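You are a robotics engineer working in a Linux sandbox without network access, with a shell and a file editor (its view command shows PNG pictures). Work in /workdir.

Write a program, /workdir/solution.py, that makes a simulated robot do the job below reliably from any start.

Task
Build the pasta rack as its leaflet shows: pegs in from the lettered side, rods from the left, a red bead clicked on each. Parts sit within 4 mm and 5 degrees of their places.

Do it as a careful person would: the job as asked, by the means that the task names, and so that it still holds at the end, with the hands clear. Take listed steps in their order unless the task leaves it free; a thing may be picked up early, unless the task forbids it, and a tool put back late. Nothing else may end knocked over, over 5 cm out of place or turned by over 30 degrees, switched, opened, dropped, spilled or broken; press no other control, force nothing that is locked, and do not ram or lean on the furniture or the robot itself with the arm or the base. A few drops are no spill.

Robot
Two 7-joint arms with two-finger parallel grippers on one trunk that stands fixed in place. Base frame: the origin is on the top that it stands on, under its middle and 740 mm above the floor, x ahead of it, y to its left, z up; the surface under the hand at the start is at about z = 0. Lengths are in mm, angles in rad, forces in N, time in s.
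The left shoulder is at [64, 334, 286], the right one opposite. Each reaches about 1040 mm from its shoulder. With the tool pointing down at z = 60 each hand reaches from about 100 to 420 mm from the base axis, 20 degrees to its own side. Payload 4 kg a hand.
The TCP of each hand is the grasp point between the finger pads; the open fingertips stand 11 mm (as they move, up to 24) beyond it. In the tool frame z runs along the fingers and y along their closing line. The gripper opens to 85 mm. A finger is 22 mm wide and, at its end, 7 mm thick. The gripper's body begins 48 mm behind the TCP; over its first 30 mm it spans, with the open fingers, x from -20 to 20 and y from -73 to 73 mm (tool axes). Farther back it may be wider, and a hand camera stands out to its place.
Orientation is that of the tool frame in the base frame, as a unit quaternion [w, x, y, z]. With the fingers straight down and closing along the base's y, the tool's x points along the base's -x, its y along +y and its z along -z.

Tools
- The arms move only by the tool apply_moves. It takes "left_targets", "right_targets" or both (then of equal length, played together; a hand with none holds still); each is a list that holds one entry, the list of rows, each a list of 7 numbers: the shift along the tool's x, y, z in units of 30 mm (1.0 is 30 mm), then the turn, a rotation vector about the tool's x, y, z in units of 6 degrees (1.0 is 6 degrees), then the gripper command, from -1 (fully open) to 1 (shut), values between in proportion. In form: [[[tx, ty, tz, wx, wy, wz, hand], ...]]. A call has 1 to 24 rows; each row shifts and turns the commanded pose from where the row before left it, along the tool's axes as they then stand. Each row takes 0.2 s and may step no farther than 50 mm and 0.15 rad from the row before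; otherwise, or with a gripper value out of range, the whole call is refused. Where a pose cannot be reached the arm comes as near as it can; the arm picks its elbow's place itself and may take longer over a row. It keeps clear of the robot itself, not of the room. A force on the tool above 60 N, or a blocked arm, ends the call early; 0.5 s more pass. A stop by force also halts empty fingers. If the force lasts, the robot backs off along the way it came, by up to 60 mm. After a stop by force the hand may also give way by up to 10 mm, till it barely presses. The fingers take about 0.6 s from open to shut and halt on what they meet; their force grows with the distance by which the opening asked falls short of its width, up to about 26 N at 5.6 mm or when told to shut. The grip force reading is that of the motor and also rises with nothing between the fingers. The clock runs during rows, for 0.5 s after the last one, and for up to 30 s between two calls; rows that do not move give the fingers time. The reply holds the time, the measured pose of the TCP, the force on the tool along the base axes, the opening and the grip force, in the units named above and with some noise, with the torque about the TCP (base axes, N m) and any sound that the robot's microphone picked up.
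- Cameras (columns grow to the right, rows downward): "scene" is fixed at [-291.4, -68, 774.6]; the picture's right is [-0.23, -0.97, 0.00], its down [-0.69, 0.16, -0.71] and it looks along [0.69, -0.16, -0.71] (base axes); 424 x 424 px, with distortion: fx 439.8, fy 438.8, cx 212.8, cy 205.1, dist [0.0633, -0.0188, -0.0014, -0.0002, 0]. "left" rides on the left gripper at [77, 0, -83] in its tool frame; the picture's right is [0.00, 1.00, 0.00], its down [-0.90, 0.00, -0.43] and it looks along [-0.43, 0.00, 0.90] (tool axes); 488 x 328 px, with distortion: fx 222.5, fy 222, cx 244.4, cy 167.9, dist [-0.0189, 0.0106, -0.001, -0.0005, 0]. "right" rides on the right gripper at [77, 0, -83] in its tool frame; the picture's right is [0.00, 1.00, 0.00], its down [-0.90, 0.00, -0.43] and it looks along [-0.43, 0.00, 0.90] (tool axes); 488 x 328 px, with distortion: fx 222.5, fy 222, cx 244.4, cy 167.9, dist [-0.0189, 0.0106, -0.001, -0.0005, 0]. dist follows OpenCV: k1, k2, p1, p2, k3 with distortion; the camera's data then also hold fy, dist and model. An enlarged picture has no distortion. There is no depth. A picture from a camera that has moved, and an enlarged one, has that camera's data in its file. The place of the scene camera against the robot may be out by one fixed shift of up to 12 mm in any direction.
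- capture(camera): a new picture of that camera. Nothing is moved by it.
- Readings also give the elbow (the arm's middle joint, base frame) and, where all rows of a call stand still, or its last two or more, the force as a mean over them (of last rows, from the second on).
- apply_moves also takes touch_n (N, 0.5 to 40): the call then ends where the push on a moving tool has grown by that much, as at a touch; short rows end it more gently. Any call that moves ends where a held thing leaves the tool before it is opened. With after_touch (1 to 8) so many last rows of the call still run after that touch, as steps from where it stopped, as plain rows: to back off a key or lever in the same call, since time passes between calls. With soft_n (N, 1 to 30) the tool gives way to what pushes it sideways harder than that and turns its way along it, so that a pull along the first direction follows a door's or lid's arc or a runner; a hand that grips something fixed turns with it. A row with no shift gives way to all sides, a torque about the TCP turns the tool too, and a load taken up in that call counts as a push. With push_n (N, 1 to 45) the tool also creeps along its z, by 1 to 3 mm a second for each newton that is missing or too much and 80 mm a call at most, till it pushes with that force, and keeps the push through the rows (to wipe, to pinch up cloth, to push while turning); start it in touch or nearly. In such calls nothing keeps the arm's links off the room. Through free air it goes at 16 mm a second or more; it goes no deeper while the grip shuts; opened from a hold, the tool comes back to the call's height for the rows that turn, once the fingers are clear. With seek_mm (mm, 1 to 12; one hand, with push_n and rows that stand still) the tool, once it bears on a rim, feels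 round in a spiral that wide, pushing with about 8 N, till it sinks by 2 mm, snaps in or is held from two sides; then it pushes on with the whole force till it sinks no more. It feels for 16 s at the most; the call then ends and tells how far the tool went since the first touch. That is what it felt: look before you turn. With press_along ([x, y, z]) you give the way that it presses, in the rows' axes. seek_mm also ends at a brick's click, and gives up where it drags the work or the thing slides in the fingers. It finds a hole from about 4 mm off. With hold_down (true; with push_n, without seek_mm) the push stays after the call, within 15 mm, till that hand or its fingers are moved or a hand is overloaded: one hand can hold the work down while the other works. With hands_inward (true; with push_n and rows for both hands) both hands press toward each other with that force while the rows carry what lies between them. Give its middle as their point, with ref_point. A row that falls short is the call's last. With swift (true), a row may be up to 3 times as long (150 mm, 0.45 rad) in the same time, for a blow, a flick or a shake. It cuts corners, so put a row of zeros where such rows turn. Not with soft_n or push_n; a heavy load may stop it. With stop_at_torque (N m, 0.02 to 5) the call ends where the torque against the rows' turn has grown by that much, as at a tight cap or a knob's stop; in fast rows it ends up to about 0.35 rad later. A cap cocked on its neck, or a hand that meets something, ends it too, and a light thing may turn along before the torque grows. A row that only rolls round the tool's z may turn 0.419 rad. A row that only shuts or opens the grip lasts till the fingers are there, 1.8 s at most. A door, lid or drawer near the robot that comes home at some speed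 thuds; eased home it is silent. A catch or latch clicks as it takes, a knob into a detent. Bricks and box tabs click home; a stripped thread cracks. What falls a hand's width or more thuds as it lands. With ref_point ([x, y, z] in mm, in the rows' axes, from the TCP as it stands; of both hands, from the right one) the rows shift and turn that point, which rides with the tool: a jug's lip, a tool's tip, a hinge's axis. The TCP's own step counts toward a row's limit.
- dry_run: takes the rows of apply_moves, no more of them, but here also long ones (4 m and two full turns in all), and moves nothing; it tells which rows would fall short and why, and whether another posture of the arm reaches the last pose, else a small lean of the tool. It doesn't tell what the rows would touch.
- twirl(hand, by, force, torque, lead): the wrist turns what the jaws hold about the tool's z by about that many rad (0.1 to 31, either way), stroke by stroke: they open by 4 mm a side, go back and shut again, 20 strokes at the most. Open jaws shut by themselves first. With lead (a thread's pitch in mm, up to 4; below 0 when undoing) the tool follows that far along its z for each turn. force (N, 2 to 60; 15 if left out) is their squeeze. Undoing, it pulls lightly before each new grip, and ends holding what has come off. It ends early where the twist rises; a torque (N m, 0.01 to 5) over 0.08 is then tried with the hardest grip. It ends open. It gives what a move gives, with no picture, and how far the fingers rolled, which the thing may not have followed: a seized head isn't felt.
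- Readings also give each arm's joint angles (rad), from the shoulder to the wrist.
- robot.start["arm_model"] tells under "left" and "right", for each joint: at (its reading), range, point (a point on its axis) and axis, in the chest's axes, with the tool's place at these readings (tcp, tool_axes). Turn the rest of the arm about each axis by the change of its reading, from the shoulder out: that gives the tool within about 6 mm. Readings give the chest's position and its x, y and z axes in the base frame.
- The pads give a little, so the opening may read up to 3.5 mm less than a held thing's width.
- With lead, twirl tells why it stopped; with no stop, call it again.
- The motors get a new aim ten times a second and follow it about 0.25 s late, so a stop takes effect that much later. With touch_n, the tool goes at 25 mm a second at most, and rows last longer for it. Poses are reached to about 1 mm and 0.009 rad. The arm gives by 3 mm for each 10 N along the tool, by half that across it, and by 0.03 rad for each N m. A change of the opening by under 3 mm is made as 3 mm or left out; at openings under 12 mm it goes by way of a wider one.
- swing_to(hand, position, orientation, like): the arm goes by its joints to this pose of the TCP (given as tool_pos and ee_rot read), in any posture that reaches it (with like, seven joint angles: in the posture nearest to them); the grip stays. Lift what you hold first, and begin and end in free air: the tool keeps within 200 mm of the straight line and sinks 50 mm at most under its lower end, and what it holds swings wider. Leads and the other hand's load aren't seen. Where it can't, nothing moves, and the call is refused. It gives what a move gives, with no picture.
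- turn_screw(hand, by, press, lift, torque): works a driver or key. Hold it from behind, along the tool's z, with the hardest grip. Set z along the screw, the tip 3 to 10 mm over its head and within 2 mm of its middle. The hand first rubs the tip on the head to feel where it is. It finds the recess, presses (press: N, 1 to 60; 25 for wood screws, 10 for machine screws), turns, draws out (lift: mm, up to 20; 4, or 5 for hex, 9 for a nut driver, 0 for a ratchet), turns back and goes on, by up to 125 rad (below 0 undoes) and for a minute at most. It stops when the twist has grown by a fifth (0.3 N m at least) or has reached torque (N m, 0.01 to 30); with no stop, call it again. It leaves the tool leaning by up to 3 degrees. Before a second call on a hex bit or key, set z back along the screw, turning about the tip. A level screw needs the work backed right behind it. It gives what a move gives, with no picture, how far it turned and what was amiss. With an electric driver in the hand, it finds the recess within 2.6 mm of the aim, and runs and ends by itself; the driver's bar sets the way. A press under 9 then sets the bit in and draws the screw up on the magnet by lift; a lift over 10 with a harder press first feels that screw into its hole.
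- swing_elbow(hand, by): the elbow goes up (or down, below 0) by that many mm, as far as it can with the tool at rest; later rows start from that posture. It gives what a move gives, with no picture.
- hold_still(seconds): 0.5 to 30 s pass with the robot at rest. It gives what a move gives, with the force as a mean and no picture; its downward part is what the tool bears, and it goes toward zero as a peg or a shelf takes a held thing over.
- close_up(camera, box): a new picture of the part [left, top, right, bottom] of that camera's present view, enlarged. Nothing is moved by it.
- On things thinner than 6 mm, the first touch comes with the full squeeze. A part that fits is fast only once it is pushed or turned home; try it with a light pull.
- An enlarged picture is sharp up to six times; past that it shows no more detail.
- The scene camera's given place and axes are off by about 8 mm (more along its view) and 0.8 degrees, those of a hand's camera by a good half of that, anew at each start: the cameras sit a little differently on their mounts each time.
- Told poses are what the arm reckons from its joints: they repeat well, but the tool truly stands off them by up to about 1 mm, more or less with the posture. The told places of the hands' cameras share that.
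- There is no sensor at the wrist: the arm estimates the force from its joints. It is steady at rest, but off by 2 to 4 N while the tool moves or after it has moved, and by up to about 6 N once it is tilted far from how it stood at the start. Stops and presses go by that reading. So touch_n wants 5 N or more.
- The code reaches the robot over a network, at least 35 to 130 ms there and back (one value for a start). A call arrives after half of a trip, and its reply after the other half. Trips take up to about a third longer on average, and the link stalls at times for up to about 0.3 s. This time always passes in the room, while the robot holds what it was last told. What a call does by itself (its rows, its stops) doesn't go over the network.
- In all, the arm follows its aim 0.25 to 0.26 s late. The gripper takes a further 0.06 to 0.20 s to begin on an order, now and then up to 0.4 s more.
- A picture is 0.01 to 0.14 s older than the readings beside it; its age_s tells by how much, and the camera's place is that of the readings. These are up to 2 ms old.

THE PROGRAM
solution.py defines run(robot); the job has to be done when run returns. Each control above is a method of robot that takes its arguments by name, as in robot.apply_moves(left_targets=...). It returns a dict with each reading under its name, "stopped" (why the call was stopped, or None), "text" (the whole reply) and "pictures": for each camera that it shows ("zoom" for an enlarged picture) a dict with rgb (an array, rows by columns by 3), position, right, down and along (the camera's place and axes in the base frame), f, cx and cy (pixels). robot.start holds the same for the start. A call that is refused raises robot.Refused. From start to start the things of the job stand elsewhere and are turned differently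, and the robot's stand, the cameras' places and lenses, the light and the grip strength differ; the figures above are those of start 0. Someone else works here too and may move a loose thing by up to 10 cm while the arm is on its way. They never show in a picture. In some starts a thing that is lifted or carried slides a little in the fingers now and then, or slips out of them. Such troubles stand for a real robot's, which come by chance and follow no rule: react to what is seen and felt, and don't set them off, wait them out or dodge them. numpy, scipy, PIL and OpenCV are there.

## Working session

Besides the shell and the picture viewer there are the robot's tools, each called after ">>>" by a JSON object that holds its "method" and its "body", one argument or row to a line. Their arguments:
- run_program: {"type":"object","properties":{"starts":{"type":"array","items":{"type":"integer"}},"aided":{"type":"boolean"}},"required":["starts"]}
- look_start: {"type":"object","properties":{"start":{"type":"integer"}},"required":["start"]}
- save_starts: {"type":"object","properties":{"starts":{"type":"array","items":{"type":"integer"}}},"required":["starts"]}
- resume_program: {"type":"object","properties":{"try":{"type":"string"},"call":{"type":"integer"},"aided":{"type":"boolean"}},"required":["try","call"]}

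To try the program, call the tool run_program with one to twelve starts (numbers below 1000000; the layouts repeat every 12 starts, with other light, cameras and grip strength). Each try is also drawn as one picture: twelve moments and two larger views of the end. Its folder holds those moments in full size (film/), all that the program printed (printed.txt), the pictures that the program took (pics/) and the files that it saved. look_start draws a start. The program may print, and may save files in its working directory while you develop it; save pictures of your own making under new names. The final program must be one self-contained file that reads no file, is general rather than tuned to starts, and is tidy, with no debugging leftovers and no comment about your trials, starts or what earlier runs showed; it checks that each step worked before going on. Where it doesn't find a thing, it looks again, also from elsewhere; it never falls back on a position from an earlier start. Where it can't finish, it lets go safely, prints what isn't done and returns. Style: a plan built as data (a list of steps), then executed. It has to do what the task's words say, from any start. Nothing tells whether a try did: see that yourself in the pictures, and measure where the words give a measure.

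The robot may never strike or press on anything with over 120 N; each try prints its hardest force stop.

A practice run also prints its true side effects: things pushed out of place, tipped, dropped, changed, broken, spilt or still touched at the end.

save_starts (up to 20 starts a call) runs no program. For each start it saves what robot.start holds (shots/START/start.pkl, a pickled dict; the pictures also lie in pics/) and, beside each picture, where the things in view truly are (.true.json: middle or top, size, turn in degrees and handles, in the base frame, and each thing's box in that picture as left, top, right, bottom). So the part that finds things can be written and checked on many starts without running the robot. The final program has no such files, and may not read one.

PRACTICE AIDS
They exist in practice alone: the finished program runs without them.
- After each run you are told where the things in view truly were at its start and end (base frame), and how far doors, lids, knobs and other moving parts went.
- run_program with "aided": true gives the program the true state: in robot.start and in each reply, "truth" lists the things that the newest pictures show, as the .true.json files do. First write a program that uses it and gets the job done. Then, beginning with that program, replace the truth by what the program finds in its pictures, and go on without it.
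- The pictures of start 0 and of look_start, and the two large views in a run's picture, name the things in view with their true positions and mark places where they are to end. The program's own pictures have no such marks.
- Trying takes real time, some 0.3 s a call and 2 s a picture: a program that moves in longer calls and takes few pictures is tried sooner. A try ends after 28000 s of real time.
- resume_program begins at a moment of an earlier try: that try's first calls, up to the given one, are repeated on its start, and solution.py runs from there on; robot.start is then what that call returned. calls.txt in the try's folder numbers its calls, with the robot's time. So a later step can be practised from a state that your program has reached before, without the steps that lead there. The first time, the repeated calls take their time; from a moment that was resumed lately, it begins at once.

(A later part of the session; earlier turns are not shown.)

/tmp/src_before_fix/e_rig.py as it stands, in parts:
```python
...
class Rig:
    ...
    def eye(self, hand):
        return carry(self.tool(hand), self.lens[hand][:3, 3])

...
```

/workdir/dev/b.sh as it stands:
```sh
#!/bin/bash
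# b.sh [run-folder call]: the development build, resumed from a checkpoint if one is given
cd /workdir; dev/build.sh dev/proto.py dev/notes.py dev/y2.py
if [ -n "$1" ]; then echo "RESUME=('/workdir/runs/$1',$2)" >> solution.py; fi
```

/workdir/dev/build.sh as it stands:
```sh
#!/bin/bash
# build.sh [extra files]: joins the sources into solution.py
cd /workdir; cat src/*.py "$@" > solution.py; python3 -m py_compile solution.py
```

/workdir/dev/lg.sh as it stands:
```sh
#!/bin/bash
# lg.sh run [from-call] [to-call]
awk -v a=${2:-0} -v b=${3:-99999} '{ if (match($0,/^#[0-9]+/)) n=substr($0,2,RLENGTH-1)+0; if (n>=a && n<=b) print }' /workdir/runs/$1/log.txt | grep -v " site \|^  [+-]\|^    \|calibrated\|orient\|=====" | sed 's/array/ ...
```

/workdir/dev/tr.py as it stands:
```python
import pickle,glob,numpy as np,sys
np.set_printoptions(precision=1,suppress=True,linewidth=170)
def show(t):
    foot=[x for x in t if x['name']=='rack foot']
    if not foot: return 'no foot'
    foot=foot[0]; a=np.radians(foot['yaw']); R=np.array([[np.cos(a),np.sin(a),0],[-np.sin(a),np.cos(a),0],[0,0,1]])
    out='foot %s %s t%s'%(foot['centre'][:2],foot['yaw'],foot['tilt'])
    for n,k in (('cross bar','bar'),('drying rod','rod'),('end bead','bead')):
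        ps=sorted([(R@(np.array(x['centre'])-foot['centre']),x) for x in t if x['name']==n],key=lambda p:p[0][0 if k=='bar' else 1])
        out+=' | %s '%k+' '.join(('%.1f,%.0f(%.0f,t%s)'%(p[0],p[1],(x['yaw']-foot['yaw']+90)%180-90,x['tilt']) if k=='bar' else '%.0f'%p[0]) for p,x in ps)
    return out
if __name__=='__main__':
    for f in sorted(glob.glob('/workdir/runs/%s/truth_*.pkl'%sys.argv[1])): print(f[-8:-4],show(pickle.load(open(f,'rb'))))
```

>>> {"method": "resume_program", "body": {
  "try": "046_start88",
  "call": 882,
  "aided": true
}}

```text
start 88: the program ran to its end; ended at 1431 s after 66 calls; force stops 0; side effects: none; picture: runs/051_start88/film.png
truly, at the start (base frame, mm): rack foot middle [282.0, 183.0, 27.0], turned 16.0 degrees; rack post middle [528.0, -208.0, 9.0], turned 101.0 degrees; cross bar middle [390.0, -105.0, 22.0], turned 1.0 degrees; locking peg middle [306.0, -298.0, 8.0], turned -86.0 degrees; rack post middle [443.0, -210.0, 9.0], turned 89.0 degrees; cross bar middle [310.0, -152.0, 22.0], turned -5.0 degrees; locking peg middle [260.0, -360.0, 8.0], turned -83.0 degrees; drying rod middle [169.0, 493.0, 19.0], turned 9.0 degrees; drying rod middle [214.0, 500.0, 19.0], turned 9.0 degrees; drying rod middle [260.0, 507.0, 19.0], turned 9.0 degrees; drying rod middle [305.0, 514.0, 19.0], turned 9.0 degrees; drying rod middle [351.0, 521.0, 19.0], turned 9.0 degrees; end bead middle [172.0, 1.0, 11.0], turned 11.0 degrees; end bead middle [237.0, -43.0, 11.0], turned -21.0 degrees; end bead middle [125.0, -43.0, 11.0], turned -134.0 degrees; end bead middle [171.0, -147.0, 11.0], turned -18.0 degrees
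truly, at the end (base frame, mm): rack foot middle [368.0, 173.0, 27.0], turned -82.0 degrees; rack post middle [352.0, 287.0, 135.0], turned 98.0 degrees; cross bar middle [384.0, 59.0, 254.0], turned 98.0 degrees; locking peg middle [372.0, 58.0, 39.0], turned -82.0 degrees; rack post middle [384.0, 59.0, 135.0], turned 98.0 degrees; cross bar middle [352.0, 287.0, 254.0], turned -82.0 degrees; locking peg middle [339.0, 285.0, 39.0], turned -82.0 degrees; drying rod middle [368.0, 176.0, 262.0], turned 8.0 degrees; drying rod middle [412.0, 182.0, 262.0], turned 8.0 degrees; drying rod middle [454.0, 188.0, 262.0], turned -172.0 degrees; drying rod middle [325.0, 170.0, 262.0], turned -172.0 degrees; drying rod middle [281.0, 164.0, 262.0], turned -172.0 degrees; end bead middle [345.0, 28.0, 262.0], turned -172.0 degrees; end bead middle [301.0, 22.0, 262.0], turned -172.0 degrees; end bead middle [389.0, 34.0, 262.0], turned -172.0 degrees; end bead middle [432.0, 40.0, 262.0], turned 8.0 degrees
The rack is built.
```

```bash
cd /workdir; python dev/tr.py 051_start88; dev/lg.sh 051_start88 | grep -v "measure\|seated\|creep\|hidden"
```

```text
0884 foot [368.0, 173.0] -82.0 t0 | bar -112.1,-0(-1,t1) 115.3,1(0,t0) | rod -2 -4 -3 1 1 | bead 141 139 139 144
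0920 foot [368.0, 173.0] -82.0 t0 | bar -115.1,0(0,t0) 115.1,-0(0,t0) | rod -3 -3 -3 -3 -3 | bead 141 141
0948 foot [368.0, 173.0] -82.0 t0 | bar -115.1,0(0,t0) 115.1,-0(0,t0) | rod -3 -3 -3 -3 -3 | bead 140 140 141 141
resumed [([-0.4 , -0.06, -0.42]), ([-0.4 , -0.94, -0.63])]
#884 TRUTH start
#907 narrowing ((1.6), (2.1))
#917 spread lacks -0.5 t=1397.0 pos [379.1 255. 283.2] F [ 2.2 -0.2 -1.3] open 0.0 34.1 
#920 TRUTH spread
#945 narrowing ((0.3), (-1.3))
#948 TRUTH end
```

```bash
cd /workdir; dev/b.sh; rm -rf /tmp/src_052; cp -r src /tmp/src_052; python -c "import ast;ast.parse(open('solution.py').read())"; tail -3 solution.py; df -h /workdir | tail -1
```

```text
    except Exception:
        log(traceback.format_exc()); print(traceback.format_exc()[-900:])
    print('t=%.0f calls %d cpu %.0f'%(b.rig.reading['clock'],robot.n,time.process_time()))
/dev/vda        252G   24G   58G  29% /
```

>>> {"method": "run_program", "body": {
  "starts": [108,109,110,111,112,113,114,115,116,117,118,119]
}}

```text
start 108: the program ran to its end; ended at 3428 s after 1846 calls; force stops 14, the hardest at 101 N; side effects: none; picture: runs/052_start108/film.png
truly, at the start (base frame, mm): rack foot middle [345.0, -319.0, 27.0], turned -145.0 degrees; rack post middle [796.0, -339.0, 9.0], turned 130.0 degrees; cross bar middle [607.0, -434.0, 22.0], turned 23.0 degrees; locking peg middle [681.0, -564.0, 8.0], turned -40.0 degrees; rack post middle [765.0, -438.0, 9.0], turned 148.0 degrees; cross bar middle [889.0, -305.0, 22.0], turned -126.0 degrees; locking peg middle [768.0, -606.0, 8.0], turned -24.0 degrees; drying rod middle [123.0, -183.0, 19.0], turned 53.0 degrees; drying rod middle [151.0, -146.0, 19.0], turned 53.0 degrees; drying rod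 middle [179.0, -110.0, 19.0], turned 53.0 degrees; drying rod middle [207.0, -73.0, 19.0], turned 53.0 degrees; drying rod middle [234.0, -37.0, 19.0], turned 53.0 degrees; end bead middle [445.0, -444.0, 11.0], turned 88.0 degrees; end bead middle [500.0, -481.0, 11.0], turned -86.0 degrees; end bead middle [541.0, -509.0, 11.0], turned -122.0 degrees; end bead middle [390.0, -616.0, 11.0], turned 0.0 degrees
truly, at the end (base frame, mm): rack foot middle [353.0, -276.0, 27.0], turned 63.0 degrees; rack post middle [404.0, -173.0, 135.0], turned -117.0 degrees; cross bar middle [301.0, -379.0, 254.0], turned -117.0 degrees; locking peg middle [333.0, -396.0, 38.0], turned 71.0 degrees; rack post middle [301.0, -379.0, 135.0], turned -117.0 degrees; cross bar middle [405.0, -173.0, 254.0], turned -117.0 degrees; locking peg middle [470.0, -263.0, 8.0], turned -54.0 degrees; drying rod middle [272.0, -434.0, 259.0], turned 148.0 degrees; drying rod middle [371.0, -342.0, 259.0], turned 165.0 degrees; drying rod middle [121.0, -125.0, 19.0], turned 28.0 degrees; drying rod middle [124.0, -37.0, 19.0], turned 30.0 degrees; drying rod middle [410.0, -360.0, 259.0], turned 156.0 degrees; end bead middle [285.0, 43.0, 11.0], turned 117.0 degrees; end bead middle [500.0, -481.0, 11.0], turned -86.0 degrees; end bead middle [541.0, -509.0, 11.0], turned -122.0 degrees; end bead middle [390.0, -616.0, 11.0], turned 0.0 degrees
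right peg: right peg does not go into the foot
left cross bar: the right arm was stopped on its way: stopped (right hand): the held thing left the tool; the commanded pose is now the measured one
rod 3: rod 3 jams in the left cross bar
rod 3: no way to feed rod 3 home
rod 3: no way to feed rod 3 home
rod 3: no way to feed rod 3 home
rod 3: no way to feed rod 3 home
rod 3: no way to feed rod 3 home
rod 3: no way to feed rod 3 home
rod 3: no way to feed rod 3 home
rod 3: not in its seat: rod 3, rod 1
rod 1: not in its seat: rod 2
rod 1: the left arm was stopped on its way: stopped (left hand): the arm was blocked (hand on something outside); the commanded pose is now the measured one
rod 1: no rod can be brought to its seat
rod 1: the foot is not to be found
rod 1: the foot is not to be found
rod 1: the foot is not to be found
Not done: rod 1, rod 2, rod 3, rod 4, rod 5, bead 1, bead 2, bead 3, bead 4, bead 5, last look
t=3428 calls 1845 cpu 859

start 109: the program ran to its end; ended at 1661 s after 964 calls; force stops 0; side effects: none; picture: runs/052_start109/film.png
truly, at the start (base frame, mm): rack foot middle [321.0, 212.0, 27.0], turned 2.0 degrees; rack post middle [595.0, -193.0, 9.0], turned 117.0 degrees; cross bar middle [394.0, -129.0, 22.0], turned -3.0 degrees; locking peg middle [237.0, -266.0, 8.0], turned -107.0 degrees; rack post middle [465.0, -157.0, 9.0], turned 84.0 degrees; cross bar middle [191.0, -44.0, 22.0], turned 96.0 degrees; locking peg middle [380.0, -276.0, 8.0], turned -114.0 degrees; drying rod middle [199.0, 485.0, 19.0], turned -9.0 degrees; drying rod middle [245.0, 478.0, 19.0], turned -9.0 degrees; drying rod middle [290.0, 471.0, 19.0], turned -9.0 degrees; drying rod middle [335.0, 463.0, 19.0], turned -9.0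 degrees; drying rod middle [381.0, 456.0, 19.0], turned -9.0 degrees; end bead middle [154.0, 76.0, 11.0], turned -164.0 degrees; end bead middle [267.0, -115.0, 11.0], turned -62.0 degrees; end bead middle [141.0, -166.0, 11.0], turned -160.0 degrees; leaflet middle [610.0, 205.0, 133.0], turned -97.0 degrees
truly, at the end (base frame, mm): rack foot middle [360.0, 120.0, 27.0], turned -80.0 degrees; rack post middle [380.0, 7.0, 135.0], turned 100.0 degrees; cross bar middle [380.0, 7.0, 254.0], turned -79.0 degrees; locking peg middle [368.0, 5.0, 39.0], turned -80.0 degrees; rack post middle [340.0, 233.0, 135.0], turned 100.0 degrees; cross bar middle [340.0, 233.0, 254.0], turned 100.0 degrees; locking peg middle [328.0, 232.0, 39.0], turned -79.0 degrees; drying rod middle [198.0, 486.0, 19.0], turned -9.0 degrees; drying rod middle [334.0, 271.0, 261.0], turned -158.0 degrees; drying rod middle [289.0, 471.0, 19.0], turned -9.0 degrees; drying rod middle [271.0, 115.0, 262.0], turned -170.0 degrees; drying rod middle [316.0, 119.0, 262.0], turned -170.0 degrees; end bead middle [154.0, 76.0, 11.0], turned -164.0 degrees; end bead middle [134.0, -102.0, 11.0], turned 157.0 degrees; end bead middle [267.0, -115.0, 11.0], turned -62.0 degrees; end bead middle [141.0, -166.0, 11.0], turned -160.0 degrees
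foot: the fingers did not get hold of the bar
rod 3: the right cross bar is not where it was
rod 3: not in its seat: rod 1, right peg
right peg: not in its seat: rod 3, rod 2, left peg
right peg: not in its seat: left peg
right peg: not in its seat: left peg
right peg: the foot is not to be found
right peg: the foot is not to be found
right peg: the foot is not to be found
Not done: right peg, rod 1, rod 2, rod 3, rod 4, rod 5, bead 1, bead 2, bead 3, bead 4, bead 5, last look
t=1661 calls 962 cpu 492

start 110: the program ran to its end; ended at 1476 s after 878 calls; force stops 2, the hardest at 74 N; side effects: none; picture: runs/052_start110/film.png
truly, at the start (base frame, mm): rack foot middle [175.0, 62.0, 27.0], turned 102.0 degrees; rack post middle [523.0, -203.0, 9.0], turned 106.0 degrees; cross bar middle [388.0, -260.0, 22.0], turned -3.0 degrees; rack post middle [445.0, -300.0, 9.0], turned 90.0 degrees; cross bar middle [310.0, -248.0, 22.0], turned -170.0 degrees; locking peg middle [284.0, -442.0, 8.0], turned -89.0 degrees; drying rod middle [186.0, 454.0, 19.0], turned -21.0 degrees; drying rod middle [229.0, 437.0, 19.0], turned -21.0 degrees; drying rod middle [272.0, 420.0, 19.0], turned -21.0 degrees; drying rod middle [315.0, 404.0, 19.0], turned -21.0 degrees; drying rod middle [358.0, 387.0, 19.0], turned -21.0 degrees; end bead middle [228.0, -138.0, 11.0], turned -109.0 degrees; end bead middle [132.0, -155.0, 11.0], turned -39.0 degrees; end bead middle [30.0, -232.0, 11.0], turned -62.0 degrees; end bead middle [219.0, -350.0, 11.0], turned 59.0 degrees; leaflet middle [584.0, 164.0, 133.0], turned -90.0 degrees
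truly, at the end (base frame, mm): rack foot middle [381.0, 85.0, 27.0], turned -110.0 degrees; rack post middle [420.0, 193.0, 135.0], turned 70.0 degrees; cross bar middle [342.0, -24.0, 254.0], turned 70.0 degrees; locking peg middle [407.0, 198.0, 39.0], turned -111.0 degrees; cross bar middle [420.0, 193.0, 254.0], turned 69.0 degrees; drying rod middle [186.0, 454.0, 19.0], turned -21.0 degrees; drying rod middle [423.0, 203.0, 262.0], turned -33.0 degrees; drying rod middle [272.0, 420.0, 19.0], turned -21.0 degrees; drying rod middle [342.0, 106.0, 262.0], turned 160.0 degrees; drying rod middle [302.0, 125.0, 262.0], turned 160.0 degrees; end bead middle [228.0, -138.0, 11.0], turned -109.0 degrees; end bead middle [132.0, -155.0, 11.0], turned -39.0 degrees; end bead middle [212.0, -266.0, 11.0], turned 127.0 degrees; end bead middle [30.0, -232.0, 11.0], turned -62.0 degrees
left peg: something unknown lies in the hand's way
rod 3: the right cross bar is not where it was
rod 3: not in its seat: rod 3, rod 1, right peg, left peg
rod 1: not in its seat: right peg, left peg
rod 1: not in its seat: right peg, left peg
rod 1: the foot is not to be found
rod 1: the foot is not to be found
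rod 1: the foot is not to be found
rod 1: the foot is not to be found
Not done: rod 1, rod 3, rod 4, rod 5, bead 1, bead 2, bead 3, bead 4, bead 5, last look
t=1476 calls 877 cpu 382

start 111: the program ran to its end; ended at 1715 s after 1047 calls; force stops 1, the hardest at 62 N; side effects: none; picture: runs/052_start111/film.png
truly, at the start (base frame, mm): rack foot middle [286.0, 207.0, 27.0], turned 19.0 degrees; rack post middle [543.0, -147.0, 9.0], turned 108.0 degrees; cross bar middle [385.0, -182.0, 22.0], turned 4.0 degrees; locking peg middle [308.0, -264.0, 8.0], turned -77.0 degrees; rack post middle [450.0, -240.0, 9.0], turned 88.0 degrees; cross bar middle [323.0, -126.0, 22.0], turned 0.0 degrees; locking peg middle [270.0, -336.0, 8.0], turned -123.0 degrees; drying rod middle [229.0, 479.0, 19.0], turned 2.0 degrees; drying rod middle [275.0, 481.0, 19.0], turned 2.0 degrees; drying rod middle [321.0, 483.0, 19.0], turned 2.0 degrees; drying rod middle [367.0, 485.0, 19.0], turned 2.0 degrees; drying rod middle [413.0, 487.0, 19.0], turned 2.0 degrees; end bead middle [222.0, -37.0, 11.0], turned -134.0 degrees; end bead middle [197.0, -118.0, 11.0], turned -104.0 degrees; end bead middle [276.0, -103.0, 11.0], turned -155.0 degrees; end bead middle [107.0, -162.0, 11.0], turned 143.0 degrees
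truly, at the end (base frame, mm): rack foot middle [391.0, 112.0, 27.0], turned -69.0 degrees; rack post middle [432.0, 5.0, 135.0], turned 111.0 degrees; cross bar middle [350.0, 219.0, 254.0], turned -69.0 degrees; locking peg middle [420.0, 0.0, 39.0], turned -69.0 degrees; rack post middle [350.0, 219.0, 135.0], turned 111.0 degrees; cross bar middle [432.0, 5.0, 254.0], turned -69.0 degrees; locking peg middle [336.0, 215.0, 39.0], turned -70.0 degrees; drying rod middle [342.0, 239.0, 262.0], turned -154.0 degrees; drying rod middle [274.0, 481.0, 19.0], turned 3.0 degrees; drying rod middle [320.0, 483.0, 19.0], turned 3.0 degrees; drying rod middle [304.0, 90.0, 262.0], turned 21.0 degrees; drying rod middle [347.0, 102.0, 262.0], turned 21.0 degrees; end bead middle [222.0, -37.0, 11.0], turned -134.0 degrees; end bead middle [197.0, -118.0, 11.0], turned -104.0 degrees; end bead middle [276.0, -103.0, 11.0], turned -155.0 degrees; end bead middle [107.0, -162.0, 11.0], turned 143.0 degrees
foot: a part slipped out of the fingers
left post: the right arm was stopped on its way: stopped (right hand): the held thing left the tool; the commanded pose is now the measured one
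rod 3: the right cross bar is not where it was
rod 3: the right cross bar is not where it was
rod 3: not in its seat: rod 1
rod 1: not in its seat: rod 3
rod 1: no rod can be brought to its seat
rod 1: the foot is not to be found
rod 1: the foot is not to be found
rod 1: the foot is not to be found
Not done: rod 1, rod 3, rod 4, rod 5, bead 1, bead 2, bead 3, bead 4, bead 5, last look
t=1715 calls 1035 cpu 426

start 112: the program ran to its end; ended at 1518 s after 903 calls; force stops 0; side effects: none; picture: runs/052_start112/film.png
truly, at the start (base frame, mm): rack foot middle [282.0, 182.0, 27.0], turned 16.0 degrees; rack post middle [528.0, -208.0, 9.0], turned 101.0 degrees; cross bar middle [390.0, -105.0, 22.0], turned 1.0 degrees; locking peg middle [306.0, -298.0, 8.0], turned -86.0 degrees; rack post middle [443.0, -210.0, 9.0], turned 89.0 degrees; cross bar middle [310.0, -153.0, 22.0], turned -5.0 degrees; locking peg middle [260.0, -361.0, 8.0], turned -83.0 degrees; drying rod middle [169.0, 493.0, 19.0], turned 9.0 degrees; drying rod middle [214.0, 500.0, 19.0], turned 9.0 degrees; drying rod middle [260.0, 507.0, 19.0], turned 9.0 degrees; drying rod middle [305.0, 514.0, 19.0], turned 9.0 degrees; drying rod middle [351.0, 521.0, 19.0], turned 9.0 degrees; end bead middle [172.0, 1.0, 11.0], turned 11.0 degrees; end bead middle [237.0, -43.0, 11.0], turned -21.0 degrees; end bead middle [125.0, -43.0, 11.0], turned -134.0 degrees; end bead middle [171.0, -148.0, 11.0], turned -18.0 degrees
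truly, at the end (base frame, mm): rack foot middle [361.0, 192.0, 27.0], turned -83.0 degrees; rack post middle [375.0, 78.0, 135.0], turned 97.0 degrees; cross bar middle [347.0, 306.0, 254.0], turned 97.0 degrees; locking peg middle [363.0, 77.0, 39.0], turned -83.0 degrees; rack post middle [347.0, 307.0, 135.0], turned 97.0 degrees; cross bar middle [375.0, 78.0, 254.0], turned -84.0 degrees; locking peg middle [334.0, 305.0, 39.0], turned -83.0 degrees; drying rod middle [354.0, 248.0, 259.0], turned 20.0 degrees; drying rod middle [214.0, 500.0, 19.0], turned 9.0 degrees; drying rod middle [259.0, 507.0, 19.0], turned 9.0 degrees; drying rod middle [316.0, 191.0, 262.0], turned 7.0 degrees; drying rod middle [273.0, 190.0, 262.0], turned -173.0 degrees; end bead middle [172.0, 1.0, 11.0], turned 11.0 degrees; end bead middle [237.0, -43.0, 11.0], turned -21.0 degrees; end bead middle [125.0, -43.0, 11.0], turned -134.0 degrees; end bead middle [171.0, -148.0, 11.0], turned -18.0 degrees
left cross bar: the bar can't be made out in the fingers
left cross bar: the left arm was stopped on its way: stopped (left hand): the held thing left the tool; the commanded pose is now the measured one
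right cross bar: the left arm was stopped on its way: stopped (left hand): the held thing left the tool; the commanded pose is now the measured one
rod 3: the right cross bar is not where it was
rod 3: not in its seat: rod 3, rod 2, rod 1, right cross bar, right peg, left peg
right cross bar: not in its seat: right peg, left peg
right cross bar: the foot is not to be found
right cross bar: the foot is not to be found
right cross bar: the foot is not to be found
right cross bar: the foot is not to be found
Not done: right cross bar, rod 1, rod 2, rod 3, rod 4, rod 5, bead 1, bead 2, bead 3, bead 4, bead 5, last look
t=1518 calls 902 cpu 358

start 113: the program ran to its end; ended at 2226 s after 1221 calls; force stops 1, the hardest at 92 N; side effects: none; picture: runs/052_start113/film.png
truly, at the start (base frame, mm): rack foot middle [284.0, 451.0, 27.0], turned 3.0 degrees; rack post middle [604.0, 25.0, 9.0], turned 52.0 degrees; cross bar middle [331.0, 246.0, 22.0], turned 20.0 degrees; locking peg middle [260.0, -4.0, 8.0], turned -124.0 degrees; rack post middle [398.0, 4.0, 9.0], turned 79.0 degrees; cross bar middle [453.0, -228.0, 22.0], turned 86.0 degrees; locking peg middle [245.0, -162.0, 8.0], turned -111.0 degrees; drying rod middle [199.0, 764.0, 19.0], turned -22.0 degrees; drying rod middle [242.0, 747.0, 19.0], turned -22.0 degrees; drying rod middle [285.0, 730.0, 19.0], turned -22.0 degrees; drying rod middle [328.0, 713.0, 19.0], turned -22.0 degrees; drying rod middle [371.0, 697.0, 19.0], turned -22.0 degrees; end bead middle [249.0, 234.0, 11.0], turned 134.0 degrees; end bead middle [244.0, 116.0, 11.0], turned -106.0 degrees; end bead middle [198.0, 87.0, 11.0], turned -75.0 degrees; end bead middle [148.0, -5.0, 11.0], turned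 -121.0 degrees
truly, at the end (base frame, mm): rack foot middle [408.0, 320.0, 27.0], turned -88.0 degrees; rack post middle [404.0, 435.0, 135.0], turned 92.0 degrees; cross bar middle [412.0, 205.0, 254.0], turned -88.0 degrees; locking peg middle [389.0, 434.0, 39.0], turned -86.0 degrees; rack post middle [412.0, 205.0, 135.0], turned 92.0 degrees; cross bar middle [302.0, 422.0, 52.0], turned -64.0 degrees; locking peg middle [395.0, 205.0, 39.0], turned -88.0 degrees; drying rod middle [184.0, 463.0, 25.0], turned 27.0 degrees; drying rod middle [306.0, 300.0, 52.0], turned 24.0 degrees; drying rod middle [285.0, 730.0, 19.0], turned -22.0 degrees; drying rod middle [274.0, 468.0, 52.0], turned 25.0 degrees; drying rod middle [371.0, 697.0, 19.0], turned -22.0 degrees; end bead middle [103.0, 180.0, 11.0], turned 164.0 degrees; end bead middle [244.0, 116.0, 11.0], turned -106.0 degrees; end bead middle [198.0, 87.0, 11.0], turned -75.0 degrees; end bead middle [148.0, -5.0, 11.0], turned -121.0 degrees
foot: the bar has shifted in the fingers
rod 3: the right cross bar is not where it was
rod 3: not in its seat: rod 1, right peg, left peg
left peg: not in its seat: rod 3
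left peg: the peg is not where it was
left peg: no peg is to be found
left peg: the foot is not to be found
left peg: the foot is not to be found
left peg: the foot is not to be found
Not done: left peg, right peg, rod 1, rod 3, rod 4, rod 5, bead 1, bead 2, bead 3, bead 4, bead 5, last look
t=2226 calls 1217 cpu 595

start 114: the program ran to its end; ended at 2582 s after 1459 calls; force stops 7, the hardest at 94 N; side effects: pr bead2 on the floor; picture: runs/052_start114/film.png
truly, at the start (base frame, mm): rack foot middle [206.0, 55.0, 27.0], turned 108.0 degrees; rack post middle [492.0, -290.0, 9.0], turned 91.0 degrees; cross bar middle [583.0, -330.0, 22.0], turned 164.0 degrees; locking peg middle [359.0, -301.0, 8.0], turned -77.0 degrees; rack post middle [445.0, -300.0, 9.0], turned 90.0 degrees; cross bar middle [375.0, -143.0, 22.0], turned -12.0 degrees; locking peg middle [366.0, -399.0, 8.0], turned -113.0 degrees; drying rod middle [152.0, 410.0, 19.0], turned 5.0 degrees; drying rod middle [197.0, 414.0, 19.0], turned 5.0 degrees; drying rod middle [243.0, 418.0, 19.0], turned 5.0 degrees; drying rod middle [289.0, 422.0, 19.0], turned 5.0 degrees; drying rod middle [335.0, 426.0, 19.0], turned 5.0 degrees; end bead middle [255.0, -172.0, 11.0], turned -137.0 degrees; end bead middle [187.0, -147.0, 11.0], turned -73.0 degrees; end bead middle [124.0, -201.0, 11.0], turned 60.0 degrees; end bead middle [228.0, -318.0, 11.0], turned -8.0 degrees
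truly, at the end (base frame, mm): rack foot middle [129.0, -62.0, 27.0], turned -132.0 degrees; rack post middle [206.0, 23.0, 135.0], turned 48.0 degrees; cross bar middle [190.0, -45.0, 42.0], turned -141.0 degrees; locking peg middle [181.0, 46.0, 38.0], turned -133.0 degrees; rack post middle [52.0, -148.0, 135.0], turned -132.0 degrees; cross bar middle [97.0, -267.0, 14.0], turned 47.0 degrees; locking peg middle [27.0, -124.0, 38.0], turned -133.0 degrees; drying rod middle [511.0, 585.0, 8.0], turned -78.0 degrees; drying rod middle [180.0, -52.0, 52.0], turned -57.0 degrees; drying rod middle [242.0, 418.0, 19.0], turned 5.0 degrees; drying rod middle [73.0, -78.0, 47.0], turned -53.0 degrees; drying rod middle [64.0, -33.0, 45.0], turned -53.0 degrees; end bead middle [230.0, -204.0, 11.0], turned -107.0 degrees; end bead middle [179.0, -181.0, 11.0], turned -51.0 degrees; end bead middle [-258.0, -650.0, -729.0], turned 4.0 degrees; end bead middle [228.0, -318.0, 11.0], turned -8.0 degrees
left post: the fingers met something on their way to the post
rod 3: the right cross bar is not where it was
rod 3: no way to feed rod 3 home
rod 3: no way to feed rod 3 home
rod 3: not in its seat: rod 3, rod 2, rod 1
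rod 1: no rod can be brought to its seat
rod 1: no rod is to be found
rod 1: no rod is to be found
rod 1: the foot is not to be found
Not done: rod 1, rod 2, rod 3, rod 4, rod 5, bead 1, bead 2, bead 3, bead 4, bead 5, last look
t=2582 calls 1457 cpu 639

start 115: the program ran to its end; ended at 1920 s after 1105 calls; force stops 0; side effects: none; picture: runs/052_start115/film.png
truly, at the start (base frame, mm): rack foot middle [258.0, 317.0, 27.0], turned -92.0 degrees; rack post middle [555.0, 18.0, 9.0], turned 79.0 degrees; cross bar middle [251.0, 22.0, 22.0], turned 3.0 degrees; locking peg middle [257.0, -132.0, 8.0], turned -110.0 degrees; rack post middle [359.0, -11.0, 9.0], turned 103.0 degrees; cross bar middle [223.0, -289.0, 22.0], turned 60.0 degrees; locking peg middle [190.0, -196.0, 8.0], turned -92.0 degrees; drying rod middle [172.0, 680.0, 19.0], turned -1.0 degrees; drying rod middle [217.0, 679.0, 19.0], turned -1.0 degrees; drying rod middle [263.0, 678.0, 19.0], turned -1.0 degrees; drying rod middle [309.0, 677.0, 19.0], turned -1.0 degrees; drying rod middle [355.0, 676.0, 19.0], turned -1.0 degrees; end bead middle [121.0, 186.0, 11.0], turned -178.0 degrees; end bead middle [173.0, 103.0, 11.0], turned 11.0 degrees; end bead middle [51.0, 85.0, 11.0], turned -31.0 degrees; end bead middle [146.0, 48.0, 11.0], turned -134.0 degrees
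truly, at the end (base frame, mm): rack foot middle [350.0, 396.0, 68.0], turned -79.0 degrees; rack post middle [267.0, 265.0, 87.0], turned 100.0 degrees; cross bar middle [106.0, 469.0, 107.0], turned 101.0 degrees; locking peg middle [311.0, 505.0, 39.0], turned -146.0 degrees; rack post middle [223.0, 490.0, 87.0], turned 100.0 degrees; cross bar middle [150.0, 244.0, 107.0], turned 99.0 degrees; locking peg middle [354.0, 279.0, 39.0], turned -64.0 degrees; drying rod middle [106.0, 402.0, 60.0], turned 10.0 degrees; drying rod middle [93.0, 484.0, 107.0], turned 17.0 degrees; drying rod middle [263.0, 678.0, 19.0], turned -1.0 degrees; drying rod middle [309.0, 677.0, 19.0], turned -1.0 degrees; drying rod middle [104.0, 371.0, 20.0], turned -169.0 degrees; end bead middle [121.0, 186.0, 11.0], turned -178.0 degrees; end bead middle [173.0, 103.0, 11.0], turned 11.0 degrees; end bead middle [51.0, 85.0, 11.0], turned -31.0 degrees; end bead middle [146.0, 48.0, 11.0], turned -134.0 degrees
foot: the fingers did not get hold of the foot
rod 3: the right cross bar is not where it was
rod 3: no way to feed rod 3 home
rod 3: not in its seat: rod 2, rod 1, right peg, left peg
right peg: the foot is not to be found
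right peg: the foot is not to be found
right peg: the foot is not to be found
right peg: the foot is not to be found
Not done: right peg, rod 1, rod 2, rod 3, rod 4, rod 5, bead 1, bead 2, bead 3, bead 4, bead 5, last look
t=1920 calls 1102 cpu 444

start 116: the program ran to its end; ended at 1240 s after 694 calls; force stops 0; side effects: none; picture: runs/052_start116/film.png
truly, at the start (base frame, mm): rack foot middle [244.0, 258.0, 27.0], turned -95.0 degrees; rack post middle [548.0, -122.0, 9.0], turned 64.0 degrees; cross bar middle [422.0, 229.0, 22.0], turned 159.0 degrees; locking peg middle [348.0, -133.0, 8.0], turned -77.0 degrees; rack post middle [426.0, -58.0, 9.0], turned 90.0 degrees; cross bar middle [167.0, -139.0, 22.0], turned 27.0 degrees; locking peg middle [404.0, -233.0, 8.0], turned -61.0 degrees; drying rod middle [178.0, 594.0, 19.0], turned 16.0 degrees; drying rod middle [222.0, 607.0, 19.0], turned 16.0 degrees; drying rod middle [266.0, 619.0, 19.0], turned 16.0 degrees; drying rod middle [310.0, 632.0, 19.0], turned 16.0 degrees; drying rod middle [355.0, 645.0, 19.0], turned 16.0 degrees; end bead middle [257.0, 62.0, 11.0], turned -104.0 degrees; end bead middle [64.0, 108.0, 11.0], turned 113.0 degrees; end bead middle [173.0, 34.0, 11.0], turned -102.0 degrees; end bead middle [260.0, -91.0, 11.0], turned -71.0 degrees
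truly, at the end (base frame, mm): rack foot middle [267.0, 269.0, 27.0], turned -89.0 degrees; rack post middle [265.0, 384.0, 135.0], turned 91.0 degrees; cross bar middle [265.0, 384.0, 254.0], turned 91.0 degrees; locking peg middle [252.0, 384.0, 39.0], turned -94.0 degrees; rack post middle [270.0, 155.0, 135.0], turned 91.0 degrees; cross bar middle [270.0, 155.0, 254.0], turned 91.0 degrees; drying rod middle [266.0, 334.0, 260.0], turned 4.0 degrees; drying rod middle [223.0, 272.0, 262.0], turned 1.0 degrees; drying rod middle [266.0, 619.0, 19.0], turned 16.0 degrees; drying rod middle [179.0, 275.0, 262.0], turned 1.0 degrees; drying rod middle [354.0, 645.0, 19.0], turned 16.0 degrees; end bead middle [64.0, 108.0, 11.0], turned 113.0 degrees
rod 3: rod 3 does not go into the right cross bar
rod 3: not in its seat: rod 3, right peg, left peg
rod 3: not in its seat: right peg, left peg
rod 3: not in its seat: right peg, left peg
rod 3: the foot is not to be found
rod 3: the foot is not to be found
rod 3: the foot is not to be found
Not done: rod 3, rod 4, rod 5, bead 1, bead 2, bead 3, bead 4, bead 5, last look
t=1240 calls 694 cpu 381

start 117: the program ran to its end; ended at 1289 s after 779 calls; force stops 0; side effects: none; picture: runs/052_start117/film.png
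truly, at the start (base frame, mm): rack foot middle [265.0, 173.0, 27.0], turned 14.0 degrees; rack post middle [573.0, -194.0, 9.0], turned 117.0 degrees; cross bar middle [334.0, -158.0, 22.0], turned -8.0 degrees; locking peg middle [314.0, -295.0, 8.0], turned -98.0 degrees; rack post middle [428.0, -71.0, 9.0], turned 79.0 degrees; cross bar middle [111.0, -107.0, 22.0], turned -5.0 degrees; locking peg middle [314.0, -367.0, 8.0], turned -60.0 degrees; drying rod middle [166.0, 546.0, 19.0], turned -18.0 degrees; drying rod middle [209.0, 532.0, 19.0], turned -18.0 degrees; drying rod middle [253.0, 518.0, 19.0], turned -18.0 degrees; drying rod middle [297.0, 504.0, 19.0], turned -18.0 degrees; drying rod middle [341.0, 490.0, 19.0], turned -18.0 degrees; end bead middle [218.0, 16.0, 11.0], turned 28.0 degrees; end bead middle [164.0, -100.0, 11.0], turned -64.0 degrees; end bead middle [301.0, -5.0, 11.0], turned 62.0 degrees; end bead middle [257.0, -152.0, 11.0], turned 57.0 degrees
truly, at the end (base frame, mm): rack foot middle [389.0, 180.0, 27.0], turned -91.0 degrees; rack post middle [388.0, 65.0, 135.0], turned 89.0 degrees; cross bar middle [388.0, 65.0, 254.0], turned 88.0 degrees; locking peg middle [375.0, 65.0, 39.0], turned -92.0 degrees; rack post middle [391.0, 295.0, 135.0], turned 89.0 degrees; cross bar middle [391.0, 295.0, 254.0], turned 89.0 degrees; locking peg middle [378.0, 296.0, 39.0], turned -90.0 degrees; drying rod middle [465.0, 586.0, 8.0], turned 46.0 degrees; drying rod middle [464.0, 721.0, 8.0], turned 76.0 degrees; drying rod middle [252.0, 518.0, 19.0], turned -18.0 degrees; drying rod middle [345.0, 184.0, 262.0], turned -1.0 degrees; drying rod middle [301.0, 199.0, 262.0], turned -1.0 degrees; end bead middle [218.0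, 16.0, 11.0], turned 28.0 degrees; end bead middle [164.0, -100.0, 11.0], turned -64.0 degrees; end bead middle [301.0, -5.0, 11.0], turned 62.0 degrees; end bead middle [257.0, -152.0, 11.0], turned 57.0 degrees
rod 2: rod 2 does not go into the left cross bar
rod 3: the left cross bar is not where it was
rod 3: not in its seat: rod 1, right peg
right peg: not in its seat: rod 2
right peg: the foot is not to be found
right peg: the foot is not to be found
right peg: the foot is not to be found
right peg: the foot is not to be found
Not done: right peg, rod 1, rod 2, rod 3, rod 4, rod 5, bead 1, bead 2, bead 3, bead 4, bead 5, last look
t=1289 calls 778 cpu 336

start 118: the program ran to its end; ended at 1876 s after 1106 calls; force stops 11, the hardest at 93 N; side effects: none; picture: runs/052_start118/film.png
truly, at the start (base frame, mm): rack foot middle [283.0, 58.0, 27.0], turned -94.0 degrees; rack post middle [521.0, -237.0, 9.0], turned 92.0 degrees; cross bar middle [393.0, -183.0, 22.0], turned 2.0 degrees; locking peg middle [249.0, -380.0, 8.0], turned -95.0 degrees; rack post middle [460.0, -289.0, 9.0], turned 92.0 degrees; cross bar middle [334.0, -255.0, 22.0], turned -6.0 degrees; locking peg middle [324.0, -465.0, 8.0], turned -72.0 degrees; drying rod middle [257.0, 393.0, 19.0], turned 0.0 degrees; drying rod middle [303.0, 392.0, 19.0], turned 0.0 degrees; drying rod middle [349.0, 392.0, 19.0], turned 0.0 degrees; drying rod middle [395.0, 392.0, 19.0], turned 0.0 degrees; drying rod middle [441.0, 392.0, 19.0], turned 0.0 degrees; end bead middle [257.0, -128.0, 11.0], turned -57.0 degrees; end bead middle [88.0, -181.0, 11.0], turned -26.0 degrees; end bead middle [146.0, -208.0, 11.0], turned -114.0 degrees; end bead middle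 [133.0, -302.0, 11.0], turned 43.0 degrees
truly, at the end (base frame, mm): rack foot middle [326.0, 84.0, 27.0], turned -114.0 degrees; rack post middle [279.0, -21.0, 135.0], turned 66.0 degrees; cross bar middle [448.0, -8.0, 33.0], turned 78.0 degrees; locking peg middle [357.0, 196.0, 39.0], turned -113.0 degrees; rack post middle [374.0, 188.0, 135.0], turned 66.0 degrees; cross bar middle [279.0, -21.0, 254.0], turned 66.0 degrees; locking peg middle [242.0, 184.0, 8.0], turned 75.0 degrees; drying rod middle [151.0, 491.0, 19.0], turned 14.0 degrees; drying rod middle [429.0, -118.0, 15.0], turned -165.0 degrees; drying rod middle [227.0, 565.0, 19.0], turned 14.0 degrees; drying rod middle [480.0, -73.0, 15.0], turned 175.0 degrees; drying rod middle [520.0, -109.0, 10.0], turned -11.0 degrees; end bead middle [257.0, -134.0, 11.0], turned -59.0 degrees; end bead middle [88.0, -181.0, 11.0], turned -26.0 degrees; end bead middle [146.0, -208.0, 11.0], turned -114.0 degrees; end bead middle [133.0, -302.0, 11.0], turned 43.0 degrees
rod 3: the right cross bar is not where it was
rod 3: not in its seat: rod 2
rod 2: no way to feed rod 2 home
rod 2: not in its seat: rod 2, rod 1
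rod 1: no rod can be brought to its seat
rod 1: the foot is not to be found
rod 1: the foot is not to be found
rod 1: the foot is not to be found
Not done: rod 1, rod 2, rod 3, rod 4, rod 5, bead 1, bead 2, bead 3, bead 4, bead 5, last look
t=1876 calls 1102 cpu 492

start 119: the program ran to its end; ended at 1993 s after 1178 calls; force stops 6, the hardest at 77 N; side effects: none; picture: runs/052_start119/film.png
truly, at the start (base frame, mm): rack foot middle [299.0, 212.0, 27.0], turned -29.0 degrees; rack post middle [291.0, -256.0, 9.0], turned 29.0 degrees; cross bar middle [184.0, -64.0, 22.0], turned -47.0 degrees; locking peg middle [35.0, -154.0, 8.0], turned -135.0 degrees; rack post middle [168.0, -165.0, 9.0], turned 48.0 degrees; cross bar middle [98.0, -20.0, 22.0], turned -39.0 degrees; locking peg middle [18.0, -205.0, 8.0], turned -156.0 degrees; drying rod middle [477.0, 547.0, 19.0], turned -60.0 degrees; drying rod middle [500.0, 507.0, 19.0], turned -60.0 degrees; drying rod middle [523.0, 467.0, 19.0], turned -60.0 degrees; drying rod middle [546.0, 427.0, 19.0], turned -60.0 degrees; drying rod middle [568.0, 387.0, 19.0], turned -60.0 degrees; end bead middle [133.0, 135.0, 11.0], turned -154.0 degrees; end bead middle [43.0, 118.0, 11.0], turned 158.0 degrees; end bead middle [30.0, 173.0, 11.0], turned -134.0 degrees; end bead middle [96.0, 72.0, 11.0], turned 175.0 degrees
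truly, at the end (base frame, mm): rack foot middle [161.0, 79.0, 68.0], turned -61.0 degrees; rack post middle [310.0, 31.0, 83.0], turned 119.0 degrees; cross bar middle [307.0, 294.0, 107.0], turned 123.0 degrees; locking peg middle [61.0, -21.0, 8.0], turned 14.0 degrees; rack post middle [199.0, 232.0, 86.0], turned -61.0 degrees; cross bar middle [431.0, 102.0, 105.0], turned 127.0 degrees; locking peg middle [115.0, 185.0, 82.0], turned -17.0 degrees; drying rod middle [359.0, 214.0, 194.0], turned -151.0 degrees; drying rod middle [371.0, 205.0, 150.0], turned -154.0 degrees; drying rod middle [523.0, 467.0, 19.0], turned -60.0 degrees; drying rod middle [545.0, 427.0, 19.0], turned -60.0 degrees; drying rod middle [297.0, 328.0, 107.0], turned -148.0 degrees; end bead middle [43.0, 118.0, 11.0], turned 158.0 degrees; end bead middle [30.0, 173.0, 11.0], turned -134.0 degrees; end bead middle [68.0, 76.0, 11.0], turned -162.0 degrees; end bead middle [-106.0, 53.0, 11.0], turned 89.0 degrees
left post: the fingers did not get hold of the post
rod 3: rod 3 jams in the left cross bar
rod 3: not in its seat: rod 3, rod 2, rod 1
rod 1: no rod can be brought to its seat
rod 1: the foot is not to be found
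rod 1: the foot is not to be found
rod 1: the foot is not to be found
Not done: rod 1, rod 2, rod 3, rod 4, rod 5, bead 1, bead 2, bead 3, bead 4, bead 5, last look
t=1993 calls 1178 cpu 531
```

```bash
cd /workdir; sed -n 25,100p src/a_geometry.py; cat > /tmp/xo.py <<'E'
import pickle,glob,numpy as np
for run in ('052_start109','052_start112','050_start100'):
    print(run)
    for f in sorted(glob.glob('/workdir/runs/%s/ck/*.pkl'%run))[6:18]:
        st=pickle.load(open(f,'rb'))
        if 'foot' in st['rack']:
            T=st['things'][st['rack']['foot']][1]
            print('  ',f[-8:-4],len(st['done']),'%.1e'%np.abs(T[:3,:3]@T[:3,:3].T-np.eye(3)).max(),end=';')
    print()
E
python /tmp/xo.py
```

```text
# ------------------------------------------------------------------ geometry

def unit(v):
    v = np.asarray(v, float)
    return v / np.linalg.norm(v, axis=-1, keepdims=True)


def pose(position=(0, 0, 0), axes=None):
    T = np.eye(4)
    T[:3, 3] = position
    if axes is not None:
        T[:3, :3] = axes
    return T


def shift(x=0.0, y=0.0, z=0.0):
    return pose((x, y, z))


def turn(axis, degrees):
    return pose(axes=cv2.Rodrigues(np.asarray(axis, float) * np.radians(degrees))[0])


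def twist(d):
    """The pose for three shifts and a rotation vector in degrees."""
    return pose(d[:3], cv2.Rodrigues(np.radians(d[3:]))[0])


def untwist(T):
    return np.r_[T[:3, 3], np.degrees(Rotation.from_matrix(T[:3, :3]).as_rotvec())]


def inv(T):
    return pose(-T[:3, :3].T @ T[:3, 3], T[:3, :3].T)


def carry(T, points):
    return np.asarray(points, float) @ T[:3, :3].T + T[:3, 3]


def moved(T, by):
    """T shifted along the base's axes."""
    return pose(by) @ T


def facing(position, z, x):
    """A pose with its z along z and its x as near to x as can be."""
    z = unit(z)
    x = unit(x - z * np.dot(x, z))
    return pose(position, np.column_stack([x, np.cross(z, x), z]))


def between(A, B, share):
    d = untwist(inv(A) @ B)
    return A @ twist(d * share)


def apart(A, B):
    """Distance in mm and angle in degrees from one pose to another."""
    d = untwist(inv(A) @ B)
    return np.linalg.norm(d[:3]), np.linalg.norm(d[3:])


def heading(v):
    return np.degrees(np.arctan2(v[1], v[0]))


def on_table(x, y, yaw, z=0.0):
    return shift(x, y, z) @ turn(Z, yaw)


def first_of(results):
    return next(filter(None, results), None)

052_start109
   0352 5 1.1e-15;   0411 6 1.3e-15;   0437 7 1.3e-15;   0465 8 1.3e-15;   0502 9 9.5e-13;   0531 10 2.3e-10;   0567 11 1.7e-07;   0595 12 4.1e-05;   0632 13 3.0e-02;
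052_start112
   0305 6 2.2e-16;   0349 6 2.2e-16;   0379 7 2.2e-16;   0422 7 1.1e-16;   0449 8 1.1e-16;   0489 9 4.1e-14;   0517 10 1.0e-11;   0556 11 7.3e-09;   0583 12 1.8e-06;   0617 13 1.3e-03;
050_start100
   0283 5 1.4e-15;   0352 6 1.4e-15;   0391 7 1.4e-15;   0417 8 1.4e-15;   0453 9 1.4e-15;   0480 10 1.4e-15;   0512 11 1.4e-15;   0590 12 1.4e-15;   0626 13 1.4e-15;   0648 14 1.4e-15;   0681 15 1.4e-15;   0702 16 1.4e-15;
```

```bash
cd /workdir; n=$(grep "STEP rod 3 thread" runs/052_start109/log.txt | head -1 | sed 's/^#\([0-9]*\).*/\1/'); W=150 dev/lg.sh 052_start109 $n $((n+50)) | head -50
```

```text
#595 measure rod sup 0.89 0.84 n 147 [-0.5 -0.03 -0.43 0.16 0.16 -0. ] 
#595 seated rod 2 (True, ([-0.5 , -0.03, -0.43, 0.16, 0.16, -0. ]), ([-1.03, 0.5 , -0.1 , 0.12, 0.08, -0. ]))
#595 creep rod sup 0.89 0.84 n 147 [-0.24 0.02 -0.34 0.19 0.09 0. ] 
#595 creep (np.False_, (-0.3))
#595 STEP rod 3 thread 961.3
#595 fetch rod 3 ('left', 55, ([ 13., -5., 114.]), ([244., 479., 18.]))
#602 measure rod sup 0.85 0.69 n 133 [-0.15 -0.13 0. 0. 0. -0.14] 
#603 ground (0, '')
#606 grip t=978.7 pos [245.6 490.9 33.2] F [-0.6 2.2 -0.3] open 9.7 31.5 
#608 lifted t=981.0 pos [245.8 490.8 103.4] F [-1.6 2.1 -1. ] open 9.7 32.3 
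#609 held rod sup 0.94 0.92 n 74 [-0.31 0.12 0.03 -0.01 -0.11 -0.01] 
#611 measure foot sup 0.86 0.81 n 400 [-0.08 -0.08 0. -0. 0. 0.01] 
#613 measure bar sup 0.99 0.93 n 245 [-1.01 0.36 -0.11 -0.1 -0.68 0.82] 
#614 held rod sup 0.82 0.69 n 146 [-0.21 -0. 0.01 -0.08 -0.08 0.06] 
#617 pushed t=991.4 pos [316.8 390.5 276. ] F [-2. 2.6 0.5] open 9.7 31.7 
#618 measure bar sup 0.98 0.92 n 257 [-0.99 0.45 -0.09 -0.17 -0.73 0.75] 
#618 inside [ 12. 12.25 109.75]
#619 pushed t=992.8 pos [318.9 377. 275.9] F [-0.7 1.4 -0.9] open 9.7 32.2 
#620 measure bar sup 0.99 0.93 n 266 [-1.07 0.3 -0.34 -0.15 -0.73 0.75] 
#620 inside [25.25 25.85 96.15]
#621 pushed t=995.7 pos [326.8 336.2 275.6] F [-1.4 2.5 -0.3] open 9.7 31.8 
#622 measure bar sup 0.98 0.96 n 269 [-0.72 0.39 -0.51 -0.2 -0.71 0.68] 
#622 inside [67.85 67.51 54.49]
#623 pushed t=998.6 pos [333.3 294.7 275.9] F [ 0.4 2.6 -0.2] open 9.7 31.6 
#624 measure bar sup 0.96 0.87 n 275 [ 3.1 -0.28 -0.66 -0.16 0. 0.8 ] 
#624 inside [109.51 105.78 16.22]
#625 pushed t=1000.3 pos [336.7 278.7 276.2] F [-1.2 2.9 -0.7] open 9.7 31.6 
#626 measure bar sup 0.99 0.93 n 251 [ 3.57 -0.87 -1.39 -0.09 0.1 0.84] 
#626 inside [122. 121.5 0.5]
#632 measure rod sup 0.95 0.88 n 201 [ 0.97 -1.12 -3.71 -0.07 0.06 0. ] 
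#632 seated rod 3 (True, ([-8.52, -1.33, -3.99, -0.07, 3.26, 0. ]), ([-10.36, -0. , 1.1 , 0.04, 3.45, -0. ]))
#632 STEP rod 3 feed 1008.7
#636 measure rod sup 0.89 0.85 n 58 [ 0. -0.67 -4.14 0.48 0. 0. ] WIDE
#639 grip t=1018.9 pos [346. 197. 281.2] F [0.4 2.4 1.1] open 10.0 31.7 
#642 measure bar sup 0.76 0.19 n 167 [-1.66 -1.86 -0.91 -1. 0.08 0.19] 
#642 drawn (np.True_, ((6.178715717351011), (1.7046593072923537)))
#644 measure bar sup 0.50 0.11 n 324 [-1.71 0.19 -0.82 -0.18 -0.89 0.93] 
#644 TROUBLE the right cross bar is not where it was
```

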